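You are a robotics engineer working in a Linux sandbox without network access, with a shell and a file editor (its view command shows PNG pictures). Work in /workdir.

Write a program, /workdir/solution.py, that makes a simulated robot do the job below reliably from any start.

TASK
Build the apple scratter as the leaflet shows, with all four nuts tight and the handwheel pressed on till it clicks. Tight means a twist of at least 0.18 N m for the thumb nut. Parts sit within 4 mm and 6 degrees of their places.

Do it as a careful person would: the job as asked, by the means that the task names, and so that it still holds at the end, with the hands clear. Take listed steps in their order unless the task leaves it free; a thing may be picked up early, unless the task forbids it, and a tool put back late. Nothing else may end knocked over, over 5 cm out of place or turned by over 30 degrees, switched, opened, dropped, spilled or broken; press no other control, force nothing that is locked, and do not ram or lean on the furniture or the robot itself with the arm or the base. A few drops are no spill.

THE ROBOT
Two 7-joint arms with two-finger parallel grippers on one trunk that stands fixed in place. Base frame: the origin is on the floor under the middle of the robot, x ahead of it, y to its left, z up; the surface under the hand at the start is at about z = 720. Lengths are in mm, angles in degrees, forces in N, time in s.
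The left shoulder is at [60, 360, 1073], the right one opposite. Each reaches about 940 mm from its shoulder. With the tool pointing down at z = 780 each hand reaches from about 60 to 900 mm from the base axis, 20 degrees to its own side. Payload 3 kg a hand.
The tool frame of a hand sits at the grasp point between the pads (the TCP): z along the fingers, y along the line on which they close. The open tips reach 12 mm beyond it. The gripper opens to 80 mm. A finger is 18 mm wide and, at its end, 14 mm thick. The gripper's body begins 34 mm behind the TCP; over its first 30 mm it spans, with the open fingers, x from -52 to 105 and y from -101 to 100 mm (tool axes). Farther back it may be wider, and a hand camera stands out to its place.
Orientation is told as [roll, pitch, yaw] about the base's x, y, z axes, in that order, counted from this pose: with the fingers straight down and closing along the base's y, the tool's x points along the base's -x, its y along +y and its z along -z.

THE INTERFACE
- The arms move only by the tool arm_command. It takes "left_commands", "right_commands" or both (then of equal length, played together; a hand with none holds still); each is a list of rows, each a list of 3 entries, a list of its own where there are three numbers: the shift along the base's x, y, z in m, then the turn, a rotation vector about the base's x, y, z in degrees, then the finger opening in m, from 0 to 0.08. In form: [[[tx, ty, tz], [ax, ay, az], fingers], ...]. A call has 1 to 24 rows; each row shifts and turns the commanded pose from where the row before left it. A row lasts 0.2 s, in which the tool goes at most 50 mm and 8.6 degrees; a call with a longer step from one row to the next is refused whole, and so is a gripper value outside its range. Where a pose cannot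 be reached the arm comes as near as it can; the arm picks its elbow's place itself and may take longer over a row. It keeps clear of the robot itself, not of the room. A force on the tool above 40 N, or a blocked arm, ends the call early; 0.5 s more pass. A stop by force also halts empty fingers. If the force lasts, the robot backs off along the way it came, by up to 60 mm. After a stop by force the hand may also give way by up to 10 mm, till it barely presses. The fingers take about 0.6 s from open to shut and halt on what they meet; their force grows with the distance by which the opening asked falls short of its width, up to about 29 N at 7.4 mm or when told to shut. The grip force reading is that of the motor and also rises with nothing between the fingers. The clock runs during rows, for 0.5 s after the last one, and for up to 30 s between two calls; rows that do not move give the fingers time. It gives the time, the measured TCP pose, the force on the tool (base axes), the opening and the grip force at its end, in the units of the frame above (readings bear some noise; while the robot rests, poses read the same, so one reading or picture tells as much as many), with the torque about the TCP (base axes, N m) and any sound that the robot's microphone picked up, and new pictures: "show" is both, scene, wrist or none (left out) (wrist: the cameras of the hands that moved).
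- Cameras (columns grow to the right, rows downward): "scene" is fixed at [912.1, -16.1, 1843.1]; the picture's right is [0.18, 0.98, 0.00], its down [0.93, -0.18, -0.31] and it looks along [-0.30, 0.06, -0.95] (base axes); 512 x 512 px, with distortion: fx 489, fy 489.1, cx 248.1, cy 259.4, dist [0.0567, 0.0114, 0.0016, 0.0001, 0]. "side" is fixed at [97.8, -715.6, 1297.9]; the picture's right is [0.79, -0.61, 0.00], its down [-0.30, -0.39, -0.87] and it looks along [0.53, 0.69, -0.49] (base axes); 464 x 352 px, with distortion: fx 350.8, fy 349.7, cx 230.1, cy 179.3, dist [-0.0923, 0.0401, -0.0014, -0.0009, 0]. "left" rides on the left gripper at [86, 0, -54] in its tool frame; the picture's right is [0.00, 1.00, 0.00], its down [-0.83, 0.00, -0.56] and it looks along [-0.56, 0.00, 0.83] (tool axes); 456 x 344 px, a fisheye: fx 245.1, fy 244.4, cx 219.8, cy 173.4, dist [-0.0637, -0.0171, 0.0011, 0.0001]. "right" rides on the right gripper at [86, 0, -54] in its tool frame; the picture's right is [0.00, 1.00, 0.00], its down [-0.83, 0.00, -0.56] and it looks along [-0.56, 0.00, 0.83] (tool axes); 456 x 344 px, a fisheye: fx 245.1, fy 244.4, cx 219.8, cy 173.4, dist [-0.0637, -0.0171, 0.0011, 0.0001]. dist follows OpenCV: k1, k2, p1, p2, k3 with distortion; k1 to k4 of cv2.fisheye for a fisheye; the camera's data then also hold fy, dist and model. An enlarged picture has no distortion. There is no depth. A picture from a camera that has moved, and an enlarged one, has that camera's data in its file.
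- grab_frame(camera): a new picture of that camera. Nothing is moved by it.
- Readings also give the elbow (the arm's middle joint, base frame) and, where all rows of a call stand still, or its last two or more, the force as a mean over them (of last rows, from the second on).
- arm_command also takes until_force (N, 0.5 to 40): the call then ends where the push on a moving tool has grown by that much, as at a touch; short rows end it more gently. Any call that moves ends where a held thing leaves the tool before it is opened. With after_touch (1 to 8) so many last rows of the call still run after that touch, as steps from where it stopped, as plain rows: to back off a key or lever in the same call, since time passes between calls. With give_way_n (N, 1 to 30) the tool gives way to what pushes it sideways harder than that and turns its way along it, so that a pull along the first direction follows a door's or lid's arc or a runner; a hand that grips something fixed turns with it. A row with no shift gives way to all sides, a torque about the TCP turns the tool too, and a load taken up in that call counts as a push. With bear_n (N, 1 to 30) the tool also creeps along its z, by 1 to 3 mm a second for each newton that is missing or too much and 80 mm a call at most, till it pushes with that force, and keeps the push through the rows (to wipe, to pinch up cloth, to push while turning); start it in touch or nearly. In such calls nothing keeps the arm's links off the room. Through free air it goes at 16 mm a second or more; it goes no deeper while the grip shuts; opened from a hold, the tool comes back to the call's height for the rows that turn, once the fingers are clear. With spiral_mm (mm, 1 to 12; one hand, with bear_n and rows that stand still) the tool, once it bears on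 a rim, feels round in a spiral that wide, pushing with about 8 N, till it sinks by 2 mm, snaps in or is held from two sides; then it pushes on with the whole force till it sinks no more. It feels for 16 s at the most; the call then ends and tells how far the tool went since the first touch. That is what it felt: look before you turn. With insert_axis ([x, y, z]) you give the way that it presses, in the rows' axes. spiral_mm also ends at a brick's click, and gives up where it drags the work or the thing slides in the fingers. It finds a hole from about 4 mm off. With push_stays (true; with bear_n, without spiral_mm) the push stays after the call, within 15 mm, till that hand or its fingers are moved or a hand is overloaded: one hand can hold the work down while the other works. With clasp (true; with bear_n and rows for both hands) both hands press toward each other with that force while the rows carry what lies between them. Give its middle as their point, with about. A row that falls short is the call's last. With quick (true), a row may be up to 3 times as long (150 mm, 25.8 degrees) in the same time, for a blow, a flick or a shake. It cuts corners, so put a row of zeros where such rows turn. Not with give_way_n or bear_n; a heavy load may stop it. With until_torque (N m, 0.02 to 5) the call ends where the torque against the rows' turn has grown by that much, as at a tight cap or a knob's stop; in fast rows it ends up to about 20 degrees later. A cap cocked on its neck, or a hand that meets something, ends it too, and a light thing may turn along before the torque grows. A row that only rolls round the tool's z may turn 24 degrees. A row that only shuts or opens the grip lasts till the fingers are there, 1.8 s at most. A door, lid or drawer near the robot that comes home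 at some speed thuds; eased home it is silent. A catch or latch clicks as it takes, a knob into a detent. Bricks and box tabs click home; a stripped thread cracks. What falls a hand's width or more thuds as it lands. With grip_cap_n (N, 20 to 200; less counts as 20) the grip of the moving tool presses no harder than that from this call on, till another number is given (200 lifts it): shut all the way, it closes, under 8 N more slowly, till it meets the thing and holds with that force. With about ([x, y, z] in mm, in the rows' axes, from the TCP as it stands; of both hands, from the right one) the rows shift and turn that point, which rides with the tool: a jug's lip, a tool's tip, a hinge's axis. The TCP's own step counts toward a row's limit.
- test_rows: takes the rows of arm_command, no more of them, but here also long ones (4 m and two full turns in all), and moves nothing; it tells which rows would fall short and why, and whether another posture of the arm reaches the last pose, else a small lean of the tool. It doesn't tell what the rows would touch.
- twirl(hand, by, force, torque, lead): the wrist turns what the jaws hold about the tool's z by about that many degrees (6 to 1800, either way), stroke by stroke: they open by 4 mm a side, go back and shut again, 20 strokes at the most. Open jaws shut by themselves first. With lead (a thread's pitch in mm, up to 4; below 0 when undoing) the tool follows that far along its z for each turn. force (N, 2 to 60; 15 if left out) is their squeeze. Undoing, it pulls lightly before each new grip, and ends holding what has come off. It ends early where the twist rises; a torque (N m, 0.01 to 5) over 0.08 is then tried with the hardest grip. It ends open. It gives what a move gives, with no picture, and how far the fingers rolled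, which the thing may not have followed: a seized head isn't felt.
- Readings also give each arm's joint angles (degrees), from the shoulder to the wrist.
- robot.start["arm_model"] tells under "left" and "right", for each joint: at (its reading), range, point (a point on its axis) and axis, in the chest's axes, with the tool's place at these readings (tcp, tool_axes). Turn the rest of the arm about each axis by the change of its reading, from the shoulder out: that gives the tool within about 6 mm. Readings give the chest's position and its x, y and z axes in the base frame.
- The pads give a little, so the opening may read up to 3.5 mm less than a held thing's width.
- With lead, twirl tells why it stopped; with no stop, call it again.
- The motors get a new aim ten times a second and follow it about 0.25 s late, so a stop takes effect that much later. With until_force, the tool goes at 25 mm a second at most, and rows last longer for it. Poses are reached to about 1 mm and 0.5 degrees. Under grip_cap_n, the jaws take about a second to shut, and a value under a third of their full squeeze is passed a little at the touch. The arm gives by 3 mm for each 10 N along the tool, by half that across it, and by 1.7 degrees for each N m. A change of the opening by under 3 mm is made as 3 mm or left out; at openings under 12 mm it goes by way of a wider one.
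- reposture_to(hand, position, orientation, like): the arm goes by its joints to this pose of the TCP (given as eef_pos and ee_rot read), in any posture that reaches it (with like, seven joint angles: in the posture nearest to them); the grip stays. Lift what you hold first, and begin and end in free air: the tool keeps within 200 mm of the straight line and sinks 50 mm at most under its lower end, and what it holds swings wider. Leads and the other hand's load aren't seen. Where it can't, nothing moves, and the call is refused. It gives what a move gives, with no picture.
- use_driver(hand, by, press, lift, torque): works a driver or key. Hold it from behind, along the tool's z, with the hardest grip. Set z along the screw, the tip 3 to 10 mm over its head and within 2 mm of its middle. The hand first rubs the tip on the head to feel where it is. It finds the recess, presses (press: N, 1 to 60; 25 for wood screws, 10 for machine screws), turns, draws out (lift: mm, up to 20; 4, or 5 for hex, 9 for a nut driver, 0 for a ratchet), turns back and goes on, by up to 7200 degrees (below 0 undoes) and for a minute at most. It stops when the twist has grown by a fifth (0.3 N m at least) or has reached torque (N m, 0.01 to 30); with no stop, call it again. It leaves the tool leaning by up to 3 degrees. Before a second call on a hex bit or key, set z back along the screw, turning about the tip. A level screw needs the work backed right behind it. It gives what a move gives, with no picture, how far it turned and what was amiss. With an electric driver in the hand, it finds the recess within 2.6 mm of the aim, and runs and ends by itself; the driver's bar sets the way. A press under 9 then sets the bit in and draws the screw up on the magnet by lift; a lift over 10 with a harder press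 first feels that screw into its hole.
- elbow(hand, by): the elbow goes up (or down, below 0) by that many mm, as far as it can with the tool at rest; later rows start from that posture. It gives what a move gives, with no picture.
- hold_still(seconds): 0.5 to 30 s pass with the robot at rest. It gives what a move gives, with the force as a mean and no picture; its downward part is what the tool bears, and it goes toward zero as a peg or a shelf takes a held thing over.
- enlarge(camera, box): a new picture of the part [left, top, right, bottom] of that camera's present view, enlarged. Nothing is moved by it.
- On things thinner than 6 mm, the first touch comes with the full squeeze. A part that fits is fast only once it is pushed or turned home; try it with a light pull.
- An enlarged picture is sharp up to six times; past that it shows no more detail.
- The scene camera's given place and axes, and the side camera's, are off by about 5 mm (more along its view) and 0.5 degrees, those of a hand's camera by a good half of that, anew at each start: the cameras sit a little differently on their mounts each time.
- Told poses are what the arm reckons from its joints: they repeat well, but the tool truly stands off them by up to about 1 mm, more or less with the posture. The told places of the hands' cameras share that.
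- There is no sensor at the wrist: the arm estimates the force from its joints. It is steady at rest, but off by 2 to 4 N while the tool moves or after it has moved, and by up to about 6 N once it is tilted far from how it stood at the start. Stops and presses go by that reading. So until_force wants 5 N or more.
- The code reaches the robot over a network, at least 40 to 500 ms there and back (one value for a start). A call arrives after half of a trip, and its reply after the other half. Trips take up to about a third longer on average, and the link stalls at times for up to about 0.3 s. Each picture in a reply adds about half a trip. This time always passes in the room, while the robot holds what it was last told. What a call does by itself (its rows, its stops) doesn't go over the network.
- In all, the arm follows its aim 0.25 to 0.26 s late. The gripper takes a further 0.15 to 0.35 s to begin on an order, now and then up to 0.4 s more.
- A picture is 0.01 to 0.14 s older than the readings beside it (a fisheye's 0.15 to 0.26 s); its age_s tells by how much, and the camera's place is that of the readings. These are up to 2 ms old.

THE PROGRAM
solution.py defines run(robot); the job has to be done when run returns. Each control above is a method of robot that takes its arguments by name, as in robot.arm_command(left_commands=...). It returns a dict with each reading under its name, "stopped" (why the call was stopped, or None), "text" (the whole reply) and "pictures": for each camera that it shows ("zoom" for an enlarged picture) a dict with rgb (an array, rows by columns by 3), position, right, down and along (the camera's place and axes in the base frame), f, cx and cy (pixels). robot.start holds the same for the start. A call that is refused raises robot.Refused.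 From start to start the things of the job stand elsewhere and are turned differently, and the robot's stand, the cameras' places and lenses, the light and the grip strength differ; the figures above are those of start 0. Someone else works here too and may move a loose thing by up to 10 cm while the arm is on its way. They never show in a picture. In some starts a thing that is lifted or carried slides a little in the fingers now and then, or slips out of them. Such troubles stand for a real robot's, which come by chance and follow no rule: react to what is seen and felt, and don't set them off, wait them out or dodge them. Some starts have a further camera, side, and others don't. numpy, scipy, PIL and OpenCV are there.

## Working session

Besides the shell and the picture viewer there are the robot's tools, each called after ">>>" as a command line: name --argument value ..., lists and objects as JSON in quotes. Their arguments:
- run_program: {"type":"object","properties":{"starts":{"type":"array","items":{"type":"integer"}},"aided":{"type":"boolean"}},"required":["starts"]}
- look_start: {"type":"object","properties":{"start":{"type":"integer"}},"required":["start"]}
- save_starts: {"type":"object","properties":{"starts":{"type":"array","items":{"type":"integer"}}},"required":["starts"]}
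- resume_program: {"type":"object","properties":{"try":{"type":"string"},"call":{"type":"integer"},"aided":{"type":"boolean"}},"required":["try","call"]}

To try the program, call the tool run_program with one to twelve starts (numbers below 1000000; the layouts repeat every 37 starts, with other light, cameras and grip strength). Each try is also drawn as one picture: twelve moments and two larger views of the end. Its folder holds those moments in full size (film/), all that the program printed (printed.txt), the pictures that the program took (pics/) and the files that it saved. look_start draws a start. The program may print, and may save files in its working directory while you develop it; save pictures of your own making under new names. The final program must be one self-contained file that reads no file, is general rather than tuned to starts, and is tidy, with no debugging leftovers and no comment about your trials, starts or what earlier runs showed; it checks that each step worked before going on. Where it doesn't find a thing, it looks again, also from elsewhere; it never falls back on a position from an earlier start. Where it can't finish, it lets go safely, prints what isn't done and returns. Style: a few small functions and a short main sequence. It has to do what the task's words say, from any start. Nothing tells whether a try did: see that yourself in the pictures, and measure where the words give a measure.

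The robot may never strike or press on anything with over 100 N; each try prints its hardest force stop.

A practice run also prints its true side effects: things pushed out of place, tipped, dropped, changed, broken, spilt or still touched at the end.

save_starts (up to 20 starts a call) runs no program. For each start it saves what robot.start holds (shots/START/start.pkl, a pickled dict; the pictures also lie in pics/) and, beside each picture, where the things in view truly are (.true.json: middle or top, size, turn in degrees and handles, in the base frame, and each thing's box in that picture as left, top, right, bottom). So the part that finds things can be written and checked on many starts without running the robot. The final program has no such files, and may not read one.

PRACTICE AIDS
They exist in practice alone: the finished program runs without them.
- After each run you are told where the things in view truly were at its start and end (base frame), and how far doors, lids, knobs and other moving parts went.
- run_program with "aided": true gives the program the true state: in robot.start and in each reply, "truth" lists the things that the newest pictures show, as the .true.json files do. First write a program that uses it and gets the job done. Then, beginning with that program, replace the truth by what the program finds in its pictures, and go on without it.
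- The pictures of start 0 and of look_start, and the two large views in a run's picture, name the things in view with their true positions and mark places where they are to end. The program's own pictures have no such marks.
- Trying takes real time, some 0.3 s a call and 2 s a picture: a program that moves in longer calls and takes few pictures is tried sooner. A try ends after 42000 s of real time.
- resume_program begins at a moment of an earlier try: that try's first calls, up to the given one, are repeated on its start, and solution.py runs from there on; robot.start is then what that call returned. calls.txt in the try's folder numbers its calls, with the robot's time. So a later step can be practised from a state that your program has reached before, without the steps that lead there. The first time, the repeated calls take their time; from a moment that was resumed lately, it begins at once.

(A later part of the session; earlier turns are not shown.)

```bash
cd /workdir; cat dev/d_edge.py dev/e_find.py
```

```text
# ---------------------------------------------------------------- fitting shapes to pictures

class Item:
    """Shapes fixed in one frame whose pose is fitted; spread tells how far its six freedoms may go from the guess."""

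    def __init__(self, members, where, spread):
        self.members, self.pose, self.guess = members, where.copy(), where.copy()
        self.spread = np.array(spread, float)
        self.match = self.seen = 0.0

    @property
    def bodies(self):
        return [(shape, self.pose @ at) for shape, at in self.members]

    @property
    def where(self):
        return self.bodies[0][1]


def single(kind, where, spread):
    """One part, in a level frame at its middle."""
    frame = pose(*carry(where, SHAPES[kind].centre))
    return Item([(SHAPES[kind], inv(frame) @ where)], frame, spread)


class View:
    """A picture with its lens, and the camera's pose corrected by the mount's error."""

    def __init__(self, picture, mount_error=None, gap=None):
        self.lens = {k: v for k, v in picture.items() if k != 'rgb'}
        self.rgb = cv2.GaussianBlur(np.float32(picture['rgb']), (0, 0), 0.7)
        self.told = np.eye(4)
        self.told[:3] = np.column_stack([picture[k] for k in ('right', 'down', 'along', 'position')])
        self.told[:3, :3] = Rotation.from_matrix(self.told[:3, :3]).as_matrix()
        self.mount_error = mount_error or Item([], np.eye(4), np.zeros(6))
        self.tool, self.shares = self.told @ inv(MOUNT), None
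        self.own = [] if gap is None else [(shape, self.tool @ at) for shape, at in gripper(gap, HAND_OUTLINE)]

    @property
    def pose(self):
        return self.told @ self.mount_error.pose

    def project(self, points):
        x, y, z = np.moveaxis(carry(inv(self.pose), points), -1, 0)
        lens, z_ahead = self.lens, np.maximum(z, 1e-3)
        if lens.get('model') == 'fisheye':
            r = np.hypot(x, y) + 1e-9
            angle = np.minimum(np.arctan2(r, z), 1.4)
            bent = angle * np.polyval(np.r_[lens['dist'][::-1], 1], angle ** 2)
            a, b = bent * x / r, bent * y / r
        else:
            a, b = np.clip(x / z_ahead, -3, 3), np.clip(y / z_ahead, -3, 3)
            if 'dist' in lens:
                k1, k2, p1, p2, k3 = lens['dist']
                r2 = a * a + b * b
                g = 1 + r2 * (k1 + r2 * (k2 + r2 * k3))
                a, b = a * g + 2 * p1 * a * b + p2 * (r2 + 2 * a * a), b * g + p1 * (r2 + 2 * b * b) + 2 * p2 * a * b
        return np.float32(np.stack([lens['f'] * a + lens['cx'], lens.get('fy', lens['f']) * b + lens['cy']], -1))

    def shows(self, points, margin=3):
        pixels = self.project(points)
        inside = ((pixels > margin) & (pixels < np.array(self.rgb.shape[1::-1]) - 1 - margin)).all(-1)
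        ahead = unit(points - self.pose[:3, 3]) @ self.pose[:3, 2]
        return inside & (ahead > 0.55)

    def clear(self, points, bodies):
        """Which points are in the picture with none of the bodies in front of them."""
        good = self.shows(points)
        for shape, where in self.own + list(bodies):
            back = inv(where)
            good[good] = ~shape.blocks(carry(back, points[good]), carry(back, self.pose[:3, 3]))
        return good

    def sample(self, points, image=None):
        """The picture's values at a two-dimensional array of points."""
        pixels = self.project(points)
        return cv2.remap(self.rgb if image is None else image, pixels[..., 0], pixels[..., 1], cv2.INTER_LINEAR,
                         borderMode=cv2.BORDER_REPLICATE)


def outline(view, shape, where, bodies):
    """The shape's edge points that the view shows, their directions and the directions across them."""
    rows = shape.rows
    p, t, a, b, radius = rows[:, :3], rows[:, 3:6], rows[:, 6:9], rows[:, 9:12], rows[:, 12:]
    sight = unit(carry(inv(where), view.pose[:3, 3]) - p)
    across = np.cross(t, sight)
    steep = np.linalg.norm(across, axis=1) > 0.25
    across = unit(across) * np.where((across * (a + b)).sum(1) < 0, -1, 1)[:, None]
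    facing = np.sort([(a * sight).sum(1), (b * sight).sum(1)], axis=0)
    crease = facing[0] > 0
    out = np.where(crease[:, None], unit(a + b), across)
    p = p + radius * (out - a - b)
    keep = steep & ((facing[1] > 0.05) & ~(crease & (facing[0] < 0.12)) | ~a.any(1))
    keep[keep] = view.clear(carry(where, (p + (0.25 + 0.6 * radius * a.any(1)[:, None]) * out)[keep]), bodies)
    turn = where[:3, :3].T
    return carry(where, p[keep]), t[keep] @ turn, across[keep] @ turn


class Edges:
    """The edges that a picture shows across each point of an item's outline, within reach."""

    def __init__(self, view, item, bodies, reach):
        self.view, self.item = view, item
        self.points, along, self.across = map(np.vstack, zip(*(outline(view, *b, bodies) for b in item.bodies)))
        self.count = len(self.points)
        if not self.count:
            return
        self.pixel = np.median(np.linalg.norm(self.points - view.pose[:3, 3], axis=1)) / view.lens['f']
        self.pixel = max(self.pixel, 0.2)
        self.step = 0.6 * self.pixel
        half = int(reach / self.step) + 6
        self.offsets = np.arange(-half, half + 1) * self.step
        line = self.points[:, None] + self.offsets[:, None] * self.across[:, None]
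        colour = sum(view.sample(line + k * self.pixel * along[:, None]) for k in (-1.5, 0, 1.5)) / 3
        slope = cv2.Sobel(cv2.GaussianBlur(colour, (7, 1), 1.0), cv2.CV_32F, 1, 0, ksize=1)
        slope = np.sqrt((slope ** 2).sum(2) + 3 * slope.var(2) * 3)
        left, mid, right = slope[:, :-2], slope[:, 1:-1], slope[:, 2:]
        contrast = (mid / (cv2.blur(colour.mean(2), (9, 1))[:, 1:-1] + 30)) ** 2
        self.strength = np.where((mid > left) & (mid >= right), contrast / (contrast + 0.05 ** 2), 0)
        self.strength[:, :2] = self.strength[:, -2:] = 0
        shift = 0.5 * (right - left) / np.maximum(2 * mid - left - right, 1e-6)
        self.places = self.offsets[1:-1] + shift.clip(-0.5, 0.5) * self.step

    def rates(self, frame):
        """How fast each point moves across its edge as the given frame is nudged."""
        p, m = carry(inv(frame), self.points), self.across @ frame[:3, :3]
        return np.c_[m, np.radians(np.cross(p, m))]

    def nearest(self, offsets, width):
        """For each point the best edge near the given offset, and how good it is."""
        worth = self.strength * np.exp(-0.5 * ((self.places - offsets[:, None]) / width) ** 2)
        index = np.arange(self.count), worth.argmax(1)
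        return self.places[index], worth[index]

    def agreement(self, steps, width):
        """How well the outline would lie on edges after each of these steps of the item."""
        reach = int(2.5 * width / self.step) + 1
        soft = np.max([np.roll(self.strength, k, 1) * np.exp(-0.5 * (k * self.step / width) ** 2)
                       for k in range(-reach, reach + 1)], axis=0)
        soft -= soft.mean(1, keepdims=True)
        soft[:, [0, -1]] = 0
        some = np.arange(0, self.count, 1 + self.count // 250)
        index = np.float32(self.rates(self.item.pose)[some] / self.step) @ np.float32(steps.T) + soft.shape[1] / 2
        index = index.astype(np.int32).clip(0, soft.shape[1] - 1)
        return np.take_along_axis(soft[some], index, 1).mean(0) * self.count


def gather(views, items, others, reach):
    bodies = [b for item in items for b in item.bodies] + list(others)
    found = (Edges(view, item, bodies, reach) for view in views for item in items)
    return [e for e in found if e.count]


def search(views, item, others, ranges, grain=0.7):
    """Moves the item to the best pose within ranges (mm and degrees): on a grid, or at random if all six are open."""
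    arm = np.r_[1, 1, 1, [np.radians(max(shape.size for shape, _ in item.members))] * 3]
    axes = [np.linspace(-r, r, 1 + 2 * int(np.ceil(r * k / grain))) for r, k in zip(ranges, arm)]
    steps = (np.random.default_rng(0).triangular(-1, 0, 1, (20000, 6)) * ranges if ranges.all()
             else np.stack(np.meshgrid(*axes), -1).reshape(-1, 6))
    sets = gather(views, [item], others, np.linalg.norm(ranges * arm) + 1)
    if sets:
        score = sum(e.agreement(steps, max(0.7 * grain, e.pixel)) for e in sets)
        item.pose = item.pose @ nudge(steps[score.argmax()])


def refine(views, items, others=(), mounts=(), rounds=(1.0, 0.5)):
    """Fits the items' poses, and the given mounts' errors, so that the outlines lie on the pictures' edges."""
    unknown = list(items) + list(mounts)
    sets = []
    for width in rounds:
        sets = gather(views, items, others, 3 * width + 0.5)
        rates = [np.hstack([e.rates(u.pose) if u is e.item else
                            -e.rates(e.view.pose) if u is e.view.mount_error else np.zeros((e.count, 6))
                            for u in unknown]) for e in sets]
        firm = np.concatenate([1 / (u.spread + 1e-3) ** 2 for u in unknown])
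        home = np.concatenate([as_step(inv(u.pose) @ u.guess) for u in unknown])
        step = np.zeros(len(firm))
        for narrow in (1, 1, 0.8, 0.7, 0.6, 0.6):
            matrix, vector = np.diag(firm), firm * home
            for e, rate in zip(sets, rates):
                place, worth = e.nearest(rate @ step, max(width * narrow, 0.9 * e.pixel))
                weighted = rate.T * worth / (0.5 + 1.5 * e.pixel) ** 2
                matrix, vector = matrix + weighted @ rate, vector + weighted @ place
            step = np.linalg.solve(matrix, vector)
        for u, part in zip(unknown, step.reshape(-1, 6)):
            u.pose = u.pose @ nudge(part)
    for item in items:
        worth = [e.nearest(rate @ step, max(0.4, e.pixel))[1] for e, rate in zip(sets, rates) if e.item is item]
        item.seen = sum(map(len, worth)) / sum(len(shape.rows) for shape, _ in item.members)
        item.match = np.concatenate(worth).mean() if worth else 0.0


# ---------------------------------------------------------------- finding things

# A colour is told against the table's, in logarithms: brightness, redness, yellowness; and how far each may stray.
COLOURS = dict(table=((0.05, 0, -0.015), (0.28, 0.016, 0.035)), walnut=((-0.68, 0.155, -0.01), (0.22, 0.03, 0.09)),
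               white=((0.22, -0.015, -0.18), (0.3, 0.02, 0.045)), oak=((-0.4, 0.11, 0.22), (0.25, 0.035, 0.11)),
               bronze=((-0.74, -0.06, 0.66), (0.35, 0.08, 0.22)), lime=((0.1, -0.08, 0.11), (0.2, 0.02, 0.055)),
               beech=((0.1, 0.02, 0.1), (0.22, 0.018, 0.045)), green=((-0.55, -0.42, 0.03), (0.28, 0.09, 0.04)),
               black=((-1.1, 0.015, -0.14), (0.25, 0.03, 0.08)), red=((-0.73, 0.65, -0.08), (0.25, 0.15, 0.1)))

# rest: the pose on the table; level: the height of the slice that is sought; period: the turn after which that
# slice looks the same; turns: those that only the edges tell apart.
Look = collections.namedtuple('Look', 'colour rest level period turns')
LOOKS = dict(base=Look('walnut', pose(), 14, 180, [0]), leaflet=Look('white', pose(), 3, 1, [0]),
             hopper=Look('green', pose(), 7, 180, [0]), cheek=Look('oak', pose(), 98, 180, [0, 180]),
             dish=Look('white', pose(), 2, 180, [0]), board=Look('lime', pose(z=8), 86, 180, [0]),
             drum=Look('beech', pose(z=38), 44, 180, [*range(-36, 37, 9), *range(144, 217, 9)]),
             rail=Look('green', pose(), 20, 180, [0]), wheel=Look('red', pose(), 7, 72, range(0, 360, 72)),
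             bush=Look('bronze', pose(), 12, 1, range(0, 180, 15)), nut=Look('black', pose(), 20, 1, [0]))
# The turns of the other poses in which a part may come to rest.
FALLEN = dict(cheek=[(-90, -90), (-90, 90), (90,), (-90,)], board=[(0,), (90,), (0, 90)],
              rail=[(-90, -90), (90,)], bush=[(0, -90), (90, 0, -90), (180, 0, -90)], nut=[(0, -90), (0, -67), (0, 180)])
# The axis and the step of the turns that leave a part as it is, where these are not half turns.
SPINS = dict(nut=(EZ, 3), drum=(EX, 3), cheek=(EZ, 360), wheel=(EZ, 360))
CELL = 3.0
BENCH = np.stack(np.meshgrid(np.arange(200, 1120, CELL), np.arange(-720, 720, CELL), indexing='ij'), -1)
SIDEWAYS = 660
IN_REACH = np.hypot(BENCH[..., 0] - 60, (np.abs(BENCH[..., 1]) - 360).clip(0)) < 925
IN_REACH &= np.abs(BENCH[..., 1]) < SIDEWAYS
STANDS = dict(board='rack', drum='cradle')
FLAT = (3, 3, 0.3, 0, 0, 3)
SURE = 0.45
Guess = collections.namedtuple('Guess', 'score place look')


class Part:
    def __init__(self, kind, where):
        self.kind, self.pose, self.shape = kind, where, SHAPES[kind]

    @property
    def body(self):
        return self.shape, self.pose


def cloud(parts):
    return np.vstack([carry(part.pose, part.shape.skin) for part in parts])


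def on_bench(places, height):
    return np.dstack([places, np.full(places.shape[:2], TABLE + height)])


def colour_shares(view, wide):
    """For each colour, a picture of how likely each pixel is to have it; a wide view tells the table's colour."""
    ground = on_bench(BENCH[30:200:4, 60:-60:4], 0)
    table = np.median(wide.sample(ground)[wide.shows(ground)], axis=0)
    logs = np.log(view.rgb + 6) - np.log(table + 6)
    tones = logs @ np.float32([[1 / 3, 1, 0], [1 / 3, -1.5, 1], [1 / 3, 0.5, -1]])
    odds = {name: (1 + (((tones - np.float32(mean)) / np.float32(stray)) ** 2).sum(2) / 8) ** -5 / np.prod(stray)
            for name, (mean, stray) in COLOURS.items()}
    return {name: np.float32(value / (sum(odds.values()) + 0.5)) for name, value in odds.items()}


def trust(view, points):
    """How good a look the view has at the points: best from close by and from straight above."""
    way = view.pose[:3, 3] - points
    return view.shows(points) * unit(way)[..., 2].clip(0) ** 4 / np.linalg.norm(way, axis=-1)


def colour_map(views, colour, height, known=()):
    """How surely each place of the bench has the colour at that height, where no known thing of that colour is seen."""
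    points = on_bench(BENCH, height)
    alike = [part.body for part in known if part.kind in LOOKS and LOOKS[part.kind].colour == colour]
    total, weights = np.zeros(BENCH.shape[:2]), np.full(BENCH.shape[:2], 2e-5)
    for view in views:
        if view.shares is None:
            view.shares = colour_shares(view, view)
        free = np.ones(view.rgb.shape[:2], np.float32)
        for corners in (carry(where, hull.points) for shape, where in view.own[:2] + alike for hull in shape.hulls):
            cv2.fillConvexPoly(free, cv2.convexHull(np.int32(view.project(corners))), 0)
        share, free = np.moveaxis(view.sample(points, np.dstack([view.shares[colour], free])), -1, 0)
        weight = free * trust(view, points)
        total, weights = total + weight * share, weights + weight
    return np.float32(total / weights)


def table_top(views):
    """Which places of the bench lie on the table, whose far end may be out of sight."""
    bare = cv2.morphologyEx(np.uint8(colour_map(views, 'table', 0) > 0.5), cv2.MORPH_OPEN, np.ones((9, 9)))
    outline = cv2.convexHull(cv2.findNonZero(bare)) if bare.any() else np.zeros((1, 2), np.int32)
    return np.maximum.accumulate(cv2.erode(cv2.fillConvexPoly(0 * bare, outline, 1), np.ones((5, 5)))) > 0


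def all_looks(kind):
    """How the part looks when upright, and in each of its other rests."""
    shape, upright = SHAPES[kind], LOOKS[kind]
    period, turns = (1, range(0, 360, 20)) if shape.size < 30 else (180, upright.turns if kind == 'drum' else [0, 180])
    rests = [pose(z=28)] if kind == 'drum' else [lying(kind, *angles) for angles in FALLEN.get(kind, ())]
    return [upright] + [Look(upright.colour, rest, 0.7 * carry(rest, shape.corners)[:, 2].max(), period, turns) for rest in rests]


def candidates(kind, look, views, known, support=0, region=True):
    """The places where the slice of such a part fits the colours, best first; the part may stand on a support."""
    shape, on_end = SHAPES[kind], look.level > 50 and tilt(look.rest) > 45
    seen = np.min([colour_map(views, look.colour, support + k * look.level, known) for k in (1, 0.3)[:1 + on_end]], axis=0)
    half = np.linalg.norm(carry(look.rest, shape.corners)[:, :2], axis=1).max() // CELL + 5
    line = np.arange(-half, half + 1) * CELL
    patch = np.stack(np.meshgrid(line, line, look.level, indexing='ij'), -1).reshape(-1, 3)
    yaws, scores = np.arange(0, look.period, min(5, 400 / shape.size)), []
    for yaw in yaws:
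        gap = shape.distance(carry(inv(pose(yaw=yaw) @ look.rest), patch)).reshape(len(line), -1)
        inside, around = gap < 0, (gap > 2) & (gap < 11)
        stencil = np.float32(inside / inside.sum() - 0.8 * around / around.sum())
        scores.append(cv2.filter2D(seen, -1, stencil, borderType=cv2.BORDER_CONSTANT))
    best, turns = np.max(scores, 0) * (IN_REACH & region), yaws[np.argmax(scores, 0)]
    while best.max() > 0.12:
        index = np.unravel_index(best.argmax(), best.shape)
        place = pose(*BENCH[index], TABLE + support, yaw=turns[index])
        if not any(overlap(Part(kind, place @ look.rest), other) for other in known):
            yield Guess(best[index], place, look)
        best[np.linalg.norm(BENCH - BENCH[index], axis=-1) < max(20, 0.25 * shape.size)] = 0


def overlap(part, other):
    """Whether the part would lie within the other; it may lie in a stand, between rods or spokes, and on a ledge."""
    core = part.shape.centre + 0.5 * (part.shape.corners - part.shape.centre)
    points = carry(inv(other.pose) @ part.pose, np.vstack([core, part.shape.centre]))
    if other.kind in ('base', 'wheel') or other.kind in ('hopper', 'dish') and cloud([part])[:, 2].min() > other.pose[2, 3] + 2:
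        return (other.shape.distance(points) < 0).mean() > 0.15
    inside = (points @ other.shape.cover[:, :3].T + other.shape.cover[:, 3]).max(1) < 0
    return inside.mean() > 0.15 and STANDS.get(part.kind) != other.kind


def fit_turned(views, kind, guess, others, height=0):
    """Fits the part in each turn that the colours leave open, and returns the fit that lies best on the edges."""
    ranges = np.array([7, 7, height, 0, 0, min(8, 500 / SHAPES[kind].size) * (guess.look.period * len(guess.look.turns) > 1)])
    items = [single(kind, guess.place @ pose(yaw=turn) @ guess.look.rest, (3, 3, 0.3 + height / 3, 0, 0, 3))
             for turn in guess.look.turns]
    for item in items:
        search(views, item, others, ranges, 1.0 + height / 16)
        item.guess = item.pose
        refine(views, [item], others, rounds=(1.5, 1.0, 0.6))
    return max(items, key=lambda item: item.match)


def find(kind, count, views, known):
    """Up to so many upright parts of the kind, other than the known things."""
    found, others = [], [part.body for part in known]
    guesses = list(itertools.islice(candidates(kind, LOOKS[kind], views, known), count + 2))
    for guess in guesses[:count] + [guess for guess in guesses[count:] if guess.score > 0.75 * guesses[count - 1].score]:
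        middle = carry(guess.place @ guess.look.rest, [SHAPES[kind].centre])
        nearest = sorted(views, key=lambda view: -(trust(view, middle) * (0.2 + view.clear(middle, others)))[0])[:4]
        item = fit_turned(nearest, kind, guess, others)
        found.append((guess.score * item.match, Part(kind, item.where)))
    parts = []
    for worth, part in sorted(found, key=lambda entry: -entry[0]):
        if worth > 0.1 and not any(overlap(part, other) for other in parts):
            parts.append(part)
    return parts[:count]


def within_colour(kind, middle, views, others):
    """A pose in any turn that keeps the part within its colour in all the views, bred from random ones."""
    shape, rng = SHAPES[kind], np.random.default_rng(0)
    line = np.linspace(-1, 1, 64) * (1.4 * shape.size + 15)
    grid = middle + np.stack(np.meshgrid(line, line, line, indexing='ij'), -1).reshape(64, -1, 3)
    seen = np.array([view.clear(grid.reshape(-1, 3), others).reshape(64, -1) for view in views])
    shares = np.array([view.sample(grid, view.shares[LOOKS[kind].colour]) for view in views])
    solid = np.where(seen, shares, 0.6).prod(0) * seen.any(0) - (grid[..., 2] < TABLE - 3)
    solid = np.pad(solid.reshape(64, 64, 64)[1:-1, 1:-1, 1:-1], 1)
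    points, odds = thinned(shape.skin, shape.size / 5) - shape.centre, solid.clip(0).ravel() ** 2 + 1e-12
    places, turns = rng.choice(grid.reshape(-1, 3), 4000, p=odds / odds.sum()), Rotation.random(4000, rng)
    for spread in np.geomspace(0.25, 0.02, 16):
        at = (places[:, None] + points @ turns.inv().as_matrix() - middle - line[0]) / (line[1] - line[0])
        kept = np.tile(np.argsort(-solid[tuple(at.round().astype(int).clip(0, 63).T)].mean(0))[:200], 8)
        noise = np.vstack([np.zeros((200, 6)), rng.normal(0, spread, (1400, 6))])
        places, turns = places[kept] + 0.6 * shape.size * noise[:, :3], Rotation.from_rotvec(noise[:, 3:]) * turns[kept]
    return nudge(np.r_[places[0], turns[0].as_rotvec(degrees=True)]) @ pose(*-shape.centre)


def look_alikes(kind):
    """The turns of the part after which it fills much the same room."""
    shape, extent = SHAPES[kind], np.ptp(SHAPES[kind].corners, axis=0)
    if kind in ('wheel', 'drum'):
        return HALF_TURNS if kind == 'drum' else [pose(yaw=yaw) for yaw in LOOKS[kind].turns]
    return [nudge(np.r_[shape.centre, turn.as_rotvec(degrees=True)]) @ pose(*-shape.centre)
            for turn in Rotation.create_group('O') if np.allclose(np.abs(turn.apply(extent)), extent, atol=8)]


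def nearest_rest(kind, where):
    """Of the poses in which the part is the same, the one that is nearest to one of its rests."""
    (axis, step), ups = SPINS.get(kind, (EZ, 180)), np.array([look.rest[2, :3] for look in all_looks(kind)])
    return max((where @ nudge(np.r_[0, 0, 0, turn * axis]) for turn in range(0, 360, step)),
               key=lambda turned: round((ups @ turned[2, :3]).max(), 4))


def fit_tumbled(views, kind, middle, others):
    """Fits of a part that may lie or lean in any way."""
    rough, shape = within_colour(kind, middle, views, others), SHAPES[kind]
    for turn in look_alikes(kind):
        item = single(kind, rough @ turn, (5, 5, 5, 8, 8, 8))
        for reach in (20, 12, 6):
            search(views, item, others, reach * np.repeat([1, min(2, 50 / shape.size)], 3), reach / 5)
        item.guess = item.pose
        refine(views, [item], others, rounds=(2, 1.5, 1, 0.6))
        if carry(item.where, shape.corners)[:, 2].min() > TABLE - 4:
            yield item
```

```bash
cd /workdir; cat dev/f_arm.py dev/h_look.py
```

```text
# ---------------------------------------------------------------- the arms

Posture = collections.namedtuple('Posture', 'wrist elbow inward joints')


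def split(tool):
    """A tool pose as its place, its lean from straight down (a level rotation vector) and its yaw."""
    axis = cross(-EZ, tool[:3, 2])
    lean = unit(axis) * np.degrees(np.arccos(np.clip(-tool[2, 2], -1, 1)))
    return np.r_[tool[:3, 3], lean[:2], heading(inv(nudge(np.r_[0, 0, 0, lean])) @ tool @ DOWN)]


def join(v):
    return nudge(np.r_[v[:5], 0]) @ pose(yaw=v[5]) @ DOWN


class Link:
    """The robot and its latest readings."""

    def __init__(self, robot):
        self.robot, self.readings, self.sounds = robot, dict(robot.start), ''

    def call(self, name, **arguments):
        reply = getattr(self.robot, name)(**arguments)
        self.readings.update(reply)
        self.sounds += str(reply.get('heard') or '')
        return reply


class Arm:
    def __init__(self, link, name):
        self.link, self.name = link, name
        self.side = 1 if name == 'left' else -1
        model = link.robot.start['arm_model'][name]
        self.shoulder = np.add(model['point'][0], link.robot.start['chest position'])
        self.parking = pose(400, 480 * self.side, 1080) @ DOWN
        self.lens = link.robot.start['pictures'][name]
        self.mount_error = Item([], np.eye(4), (3, 3, 3, 0.4, 0.4, 0.4))
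        self.opening, self.shifts, self.failed = 80.0, [], []
        self.load, self.way = None, EZ

    def read(self, what):
        return self.link.readings[f'{self.name}_{what}']

    @property
    def tool(self):
        return pose(*self.read('eef_pos'), *self.read('ee_rot')) @ DOWN

    def posture(self, tool):
        """Where the wrist and the elbow would be with the elbow up, and the joint angles for that."""
        axis = tool[:3, 2]
        hub = tool[:3, 3] - 207 * axis
        forearm, across = unit(hub - self.shoulder - 200 * EZ), unit(cross(EZ, hub - self.shoulder))
        for _ in range(4):
            back, plain = forearm @ axis * axis - forearm, cross(across, axis)
            back = unit((-back if back @ plain < 0 and forearm @ axis > 0.9 else back) + 0.01 * plain)
            wrist = hub + 88 * back
            span, way = np.linalg.norm(wrist - self.shoulder), unit(wrist - self.shoulder)
            out, across = min(327, (span ** 2 + 327 ** 2 - 393 ** 2) / (2 * span)), unit(cross(EZ, way))
            elbow = self.shoulder + out * way + np.sqrt(max(0, 327 ** 2 - out ** 2)) * cross(way, across)
            forearm = unit(wrist - elbow + 0.214 * cross(across, wrist - elbow))
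        hinge, upper = cross(axis, back), angle(EZ, elbow - self.shoulder, across) - 14.6
        return Posture(wrist, elbow, -self.side * hinge, np.array([
            -self.side * self.bearing(wrist), upper, 0, angle(EZ, forearm, across) % 360 - upper,
            -self.side * angle(across, hinge, forearm), angle(forearm, axis, hinge),
            (self.side * angle(tool[:3, 0], back, axis) + 225) % 360 - 225]))

    def bearing(self, point):
        return np.degrees(np.arctan2(*(point[:2] - self.shoulder[:2])[::-1]))

    def over(self, tool, height):
        """The pose raised to at least that height, and shifted where the wrist would be too near or too far."""
        tool = raised(tool, max(0, height - tool[2, 3]))
        *out, up = self.posture(tool).wrist - self.shoulder
        radius = np.linalg.norm(out)
        return pose(*(np.clip(radius, 270, np.sqrt(712 ** 2 - up ** 2)) / radius - 1) * np.array(out)) @ tool

    def straighten(self):
        """Brings the elbow back over the arm, as it drifts aside on the way. The hand swings, so a long way is gone aloft."""
        for _ in range(3):
            if abs(self.read('joint angles')[2]) < 8:
                return
            if np.abs(self.posture(self.tool).joints - self.read('joint angles')).max() > 36:
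                self.must_go(self.over(self.tool, 1040), within=np.inf, pace=30, rest=0)
            with contextlib.suppress(self.link.robot.Refused):
                self.swing(self.tool)

    def swing(self, tool):
        """Goes to the pose by the joints, with the elbow up."""
        turn = Rotation.from_matrix((tool @ DOWN)[:3, :3]).as_euler('xyz', degrees=True)
        self.link.call('reposture_to', hand=self.name, position=tool[:3, 3].tolist(), orientation=turn.tolist(),
                       like=self.posture(tool).joints.tolist())

    def wound(self, tool):
        """The tool's pose split up, with the yaw counted within the last joint's range."""
        v = split(tool)
        near = self.bearing(v) + self.side * self.posture(tool).joints[6]
        v[5] = near + (v[5] - near + 180) % 360 - 180
        return v

    def path(self, start, goal, pace=40.0, via=None, upright=False):
        """Steps from one pose to the other; the tool turns evenly. It may go round by a place, and be upright there."""
        a, b = self.wound(start), self.wound(goal)
        corner = (a + b) / 2
        corner[:2] = corner[:2] if via is None else via
        first, second = (np.linalg.norm(end[:3] - corner[:3]) + 3 * upright * np.hypot(*end[3:5]) + 1e-6 for end in (a, b))
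        share = first / (first + second)
        corner[3:] = (a[3:] + share * (b - a)[3:]) * [not upright, not upright, 1]
        turn = np.hypot(*(a - corner)[3:5]) + np.hypot(*(b - corner)[3:5]) + abs(b[5] - a[5])
        n = int(np.ceil(max((first + second) / pace, turn / 8, 1) - 1e-3))
        shares = np.arange(1, n + 1) / n if n < 3 else np.r_[(np.arange(n) + 0.5) / n, 1]
        return [join(v) for v in np.transpose([np.interp(shares, (0, share, 1), ends) for ends in zip(a, corner, b)])]

    def rows(self, poses):
        poses = [self.tool] + list(poses)
        return [[((b[:3, 3] - a[:3, 3]) / 1000).tolist(), as_step(b @ inv(a))[3:].tolist(), self.opening / 1000]
                for a, b in zip(poses, poses[1:])]

    def send(self, poses, **options):
        """Runs through the poses; tells why the arm stopped early, if it did."""
        rows = self.rows(poses)
        for first in range(0, len(rows), 24):
            reply = self.link.call('arm_command', **{self.name + '_commands': rows[first:first + 24]}, **options)
            if reply['stopped']:
                return reply['stopped']
        return None

    def go(self, *goals, pace=40.0, rest=1, **options):
        poses = [self.tool]
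        for goal in goals:
            poses += self.path(poses[-1], goal, pace)
        return self.send(poses[1:] + poses[-1:] * rest, **options)

    def off(self, goal):
        return np.abs(as_step(inv(goal) @ self.tool)).max()

    def must_go(self, *goals, within=4, **options):
        for route in (goals, goals[-1:]):
            stopped = self.go(*route, **options)
            if stopped:
                raise Trouble(f'the {self.name} hand was stopped: {stopped}')
            if self.off(goals[-1]) < within:
                return
        raise Trouble(f'the {self.name} hand falls short')

    def reaches(self, *goals):
        reply = self.link.call('test_rows', **{self.name + '_commands': self.rows(goals)})
        return 'every row is in reach' in reply['text']

    def settle(self, goal, within=0.35, tries=4):
        """Brings the tool to the goal closely; a fading shake frees the joints from their friction."""
        for _ in range(tries):
            error = as_step(inv(goal) @ self.tool)
            if np.abs(error[:3]).max() < within and np.abs(error[3:]).max() < 0.6 * within:
                return
            shake = [goal @ nudge(k * np.array([1.2, 1.2, 0, 0.4, 0.4, 0.7])) for k in (1, -0.75, 0.5, -0.3, 0.15, 0, 0)]
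            if self.send(self.path(self.tool, goal, 10) + shake):
                break
        if self.off(goal) > 1.5:
            raise Trouble(f'the {self.name} hand falls short')

    def fingers(self, opening, **options):
        self.opening = opening
        self.send([self.tool] * 3, **options)
        return self.read('finger_gap')

    def view(self, picture):
        """The told places of camera and tool differ by a steady shift, which is taken off the camera's."""
        self.shifts.append(View(picture).tool[:3, 3] - self.tool[:3, 3])
        place = picture['position'] - np.median(self.shifts, axis=0)
        return View({**picture, 'position': place}, self.mount_error, self.read('finger_gap'))

    def look(self, points=None):
        """A picture of the hand's camera; enlarged around the points, if they leave room for that."""
        if points is None:
            return self.view(self.link.call('grab_frame', camera=self.name)['pictures'][self.name])
        camera = self.tool @ MOUNT
        wide = View({**self.lens, **dict(zip(('right', 'down', 'along', 'position'), camera[:3].T))}, self.mount_error)
        pixels, size = wide.project(points), np.array(wide.rgb.shape[1::-1])
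        low, high = pixels.min(0).clip(0, size), pixels.max(0).clip(0, size)
        half = max((high - low).max() / 2 + 6, 38)
        if half > size[1] / 2:
            return self.look()
        middle = np.clip((low + high) / 2, half, size - half)
        box = np.r_[middle - half, middle + half].astype(int).tolist()
        return self.view(self.link.call('enlarge', camera=self.name, box=box)['pictures']['zoom'])


# ---------------------------------------------------------------- looking round

TOPS = dict(cheek=120, rail=142, hopper=150)


def withdraw(arm, height=1010):
    """Backs the hand out the way it came, then lifts it above everything."""
    if arm.way[2] < 1:
        arm.go(pose(*70 * arm.way) @ arm.tool, pace=15)
    arm.way = EZ
    if arm.tool[2, 3] < height:
        arm.must_go(arm.over(arm.tool, height), within=25, pace=30, rest=0)


def park(arm):
    """Takes the hand out of the way; by its joints, where the arm is too cramped to go straight."""
    if arm.off(arm.parking) > 10:
        try:
            withdraw(arm)
            arm.opening = 80
            arm.must_go(arm.parking, within=10, pace=48)
        except Trouble:
            arm.swing(arm.parking)
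        arm.straighten()


def alone(arms, arm):
    """Gets the other arm out of this one's way."""
    park(arms[arms[0] is arm])
    withdraw(arm, 0)
    return arm


def views_from(arm, stations):
    withdraw(arm)
    arm.opening, views = 80, []
    for station in stations:
        arm.must_go(arm.over(station @ DOWN, 0), within=40, pace=48, rest=3)
        views.append(arm.look())
        arm.straighten()
    return views


def tour(arms, attempt):
    """Pictures of the whole bench; each attempt looks from other places."""
    yaw, ahead = ((0, 0), (-150, 20), (-70, 50), (70, 50))[attempt % 4]
    return [view for arm in arms for view in views_from(alone(arms, arm), [
        pose(x + ahead, arm.side * y, 1080, yaw=arm.side * yaw) for x, y in ((360, 430), (640, 430), (640, 110), (360, 110))])]


def calibrate(arms, base):
    """Both cameras look down on the base from four sides, which tells how they sit on their mounts."""
    views = [view for arm in arms[::-1] for view in views_from(alone(arms, arm), [
        pose(*base[:2, 3], 1010, yaw=arm.side * yaw) for yaw in (80, 0, -80, -160)])]
    item = single('base', base, (3, 3, 0, 0, 0, 3))
    refine(views, [item], (), [arm.mount_error for arm in arms], rounds=(5, 4, 3, 2, 1.5, 1, 0.7))
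    return item.where, views


def by_name_plate(arm, base):
    """The base's pose, turned so that the bright name plate lies at -y."""
    for turned in sorted((base, base @ pose(yaw=180)), key=lambda where: abs(carry(where, (0, -190, 0))[0] - 470)):
        views_from(arm, [turned @ pose(0, -190, 290, yaw=90)])
        view = arm.look(carry(turned, [(-82, -105, 0), (82, -105, 20)]))
        middle, ends = (view.sample(carry(turned, np.stack(np.meshgrid(x, -105, np.arange(7, 16)), -1)[0]))[..., 1].mean()
                        for x in (np.arange(-36, 37), np.r_[-78:-52, 53:79]))
        if middle + 6 > 1.3 * (ends + 6):
            return turned
        if middle + 6 < 1.15 * (ends + 6):
            return turned @ pose(yaw=180)
    raise Trouble('the name plate was not made out')


def add_loose(bench, part):
    """Notes a part, and the stand that it is in."""
    bench.loose.append(part)
    in_stand = part.kind in STANDS and abs(part.pose[2, 3] - TABLE - LOOKS[part.kind].rest[2, 3]) < 3 and tilt(part.pose) < 3
    if in_stand and not any(other.kind == STANDS[part.kind] and np.linalg.norm((other.pose - part.pose)[:3, 3]) < 15
                            for other in bench.fixed):
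        bench.fixed.append(Part(STANDS[part.kind], part.pose))


def first_survey(arms):
    for attempt in range(4):
        views = tour(arms, attempt)
        for base in find('base', 1, views, []):
            where, close = calibrate(arms, base.pose)
            bench = Bench(by_name_plate(arms[0], where))
            bench.fixed = find('leaflet', 1, views + close, bench.things())
            for kind in LOOKS:
                for part in find(kind, STEPS.count(kind), views + close, bench.things()) if kind in STEPS else ():
                    add_loose(bench, part)
            if bench.missing():
                survey(arms, bench, attempt + 1)
            return bench
    raise Trouble('the base was not found')


def guesses(bench, kind, views):
    """Where such a part may be: in its seat, or where the colours suggest it in any rest; best first."""
    over = (np.abs(carry(inv(bench.base), on_bench(BENCH, 0))[..., :2]) < (85, 108)).all(-1)
    supports = {0: table_top(views)}
    for top, kinds in ((7, ('hopper', 'dish', 'wheel')), (20, ('base', *STANDS.values()))):
        for part in [part for part in bench.things() if part.kind in kinds and part.pose[2, 3] < TABLE + 45]:
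            supports[top] = supports.get(top, False) | (relief(cloud([part]), 24, 0) > 0)
    supports.update({TOPS[other]: over for other, _ in bench.built if other in TOPS})
    upright = LOOKS[kind]
    found = [Guess(0.4, bench.base @ seat @ inv(upright.rest), upright._replace(turns=[0]))
             for seat in bench.free_seats(kind) if kind == STEPS[len(bench.built)] != 'wheel']
    for look, (top, region) in itertools.product(all_looks(kind), supports.items()):
        found += itertools.islice(candidates(kind, look, views, bench.things(), top, region), 1 if top else 6)
    return sorted(found, key=lambda guess: bench.doubt(guess.place[:2, 3]) - guess.score)


def close_views(arms, kind, place):
    """Enlarged pictures of the place from three sides."""
    arm, size = alone(arms, arms[int(place[1] < 0)]), SHAPES[kind].size + 15
    box, views = place + list(itertools.product((-size, size), (-size, size), (0, size))), []
    for yaw in (70, -40, -150):
        station = pose(*place[:2], 1010, yaw=arm.side * yaw) @ pose(x=-80)
        station[1, 3] = np.clip(station[1, 3], 120 - SIDEWAYS, SIDEWAYS - 120)
        wide, = views_from(arm, [station])
        views.append(arm.look(box))
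        views[-1].shares = colour_shares(views[-1], wide)
    return views


def judged(views, kind, item, others):
    """The fit with its match taken in each view apart, as the views disagree a little, and cut where the colour is wrong."""
    apart, shares = [single(kind, item.where, (2, 2, 0.3, 0, 0, 0)) for _ in views], [[0]]
    for view, copy in zip(views, apart):
        search([view], copy, others, np.array([3, 3, 0, 0, 0, 0]))
        refine([view], [copy], others)
        skin = carry(copy.where, SHAPES[kind].skin)
        seen = view.clear(skin + unit(view.pose[:3, 3] - skin), others + copy.bodies)
        shares.append(view.sample(skin[None], view.shares[LOOKS[kind].colour])[0][seen])
    item.match = sum(copy.match * copy.seen for copy in apart) / max(0.6, sum(copy.seen for copy in apart))
    item.match *= min(1, np.concatenate(shares).mean() / 0.4)
    return item


def best_fit(bench, kind, guesses, views):
    """The fit that lies best on the edges: in one of the part's rests, unless another way of lying is clearly better."""
    others, middle = bench.bodies(), carry(guesses[0].place @ guesses[0].look.rest, SHAPES[kind].centre)
    items = [judged(views, kind, fit_turned(views, kind, guess, others, 8 * (guess.place[2, 3] > TABLE)), others)
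             for guess in guesses]
    best = max(item.match for item in items)
    for item in fit_tumbled(views, kind, middle, others) if best < 0.72 else ():
        if judged(views, kind, item, others).match > max(best, SURE) + 0.07:
            items.append(item)
    return max(items, key=lambda item: item.match)


def note(bench, part):
    """Takes a part that was found for built if it sits in its seat, else for loose."""
    for seat, turn in itertools.product(bench.free_seats(part.kind), SYMMETRIES[part.kind]):
        step = as_step(inv(bench.base @ seat) @ part.pose @ turn)
        nut = part.kind == 'nut'
        if part.kind == STEPS[len(bench.built)] and (np.abs(step) < (3, 3, 8.5 if nut else 3, 4, 4, 8 if nut else 4)).all():
            bench.built.append((part.kind, seat))
            bench.thread = max(0, step[2] - 1) if nut else None
            return
    add_loose(bench, part)


def recover(arms, bench, kind, views):
    """Looks closely at the likeliest places of a missing part, till it is made out."""
    left = guesses(bench, kind, views)
    for _ in range(3 if left else 0):
        place = left[0].place[:3, 3]
        near = [np.linalg.norm(guess.place[:2, 3] - place[:2]) < 15 + 0.6 * SHAPES[kind].size for guess in left]
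        item = best_fit(bench, kind, list(itertools.compress(left, near)), close_views(arms, kind, place))
        left = [guess for guess, used in zip(left, near) if not used]
        part = Part(kind, nearest_rest(kind, item.where))
        ousted = [other for other in bench.things() if overlap(part, other)]
        if item.match > SURE + 0.2 * bool(ousted) and all(
                other in bench.loose and LOOKS[other.kind].colour != LOOKS[kind].colour for other in ousted):
            bench.loose, bench.in_vain = [other for other in bench.loose if other not in ousted], []
            return note(bench, part)
        bench.in_vain.append(place[:2])
        if not left:
            return


def survey(arms, bench, attempt):
    """Looks the bench over anew, and from elsewhere too while something is missing."""
    views = []
    for more in range(2):
        views += tour(arms, attempt + more)
        scratter = bench.scratter(FLAT)
        search(views, scratter, [], np.array([12, 12, 0, 0, 0, 4]), 1.5)
        refine(views, [scratter], rounds=(2, 1))
        bench.stand(scratter.pose)
        for kind in bench.missing():
            recover(arms, bench, kind, views)
        if not bench.missing():
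            return
```

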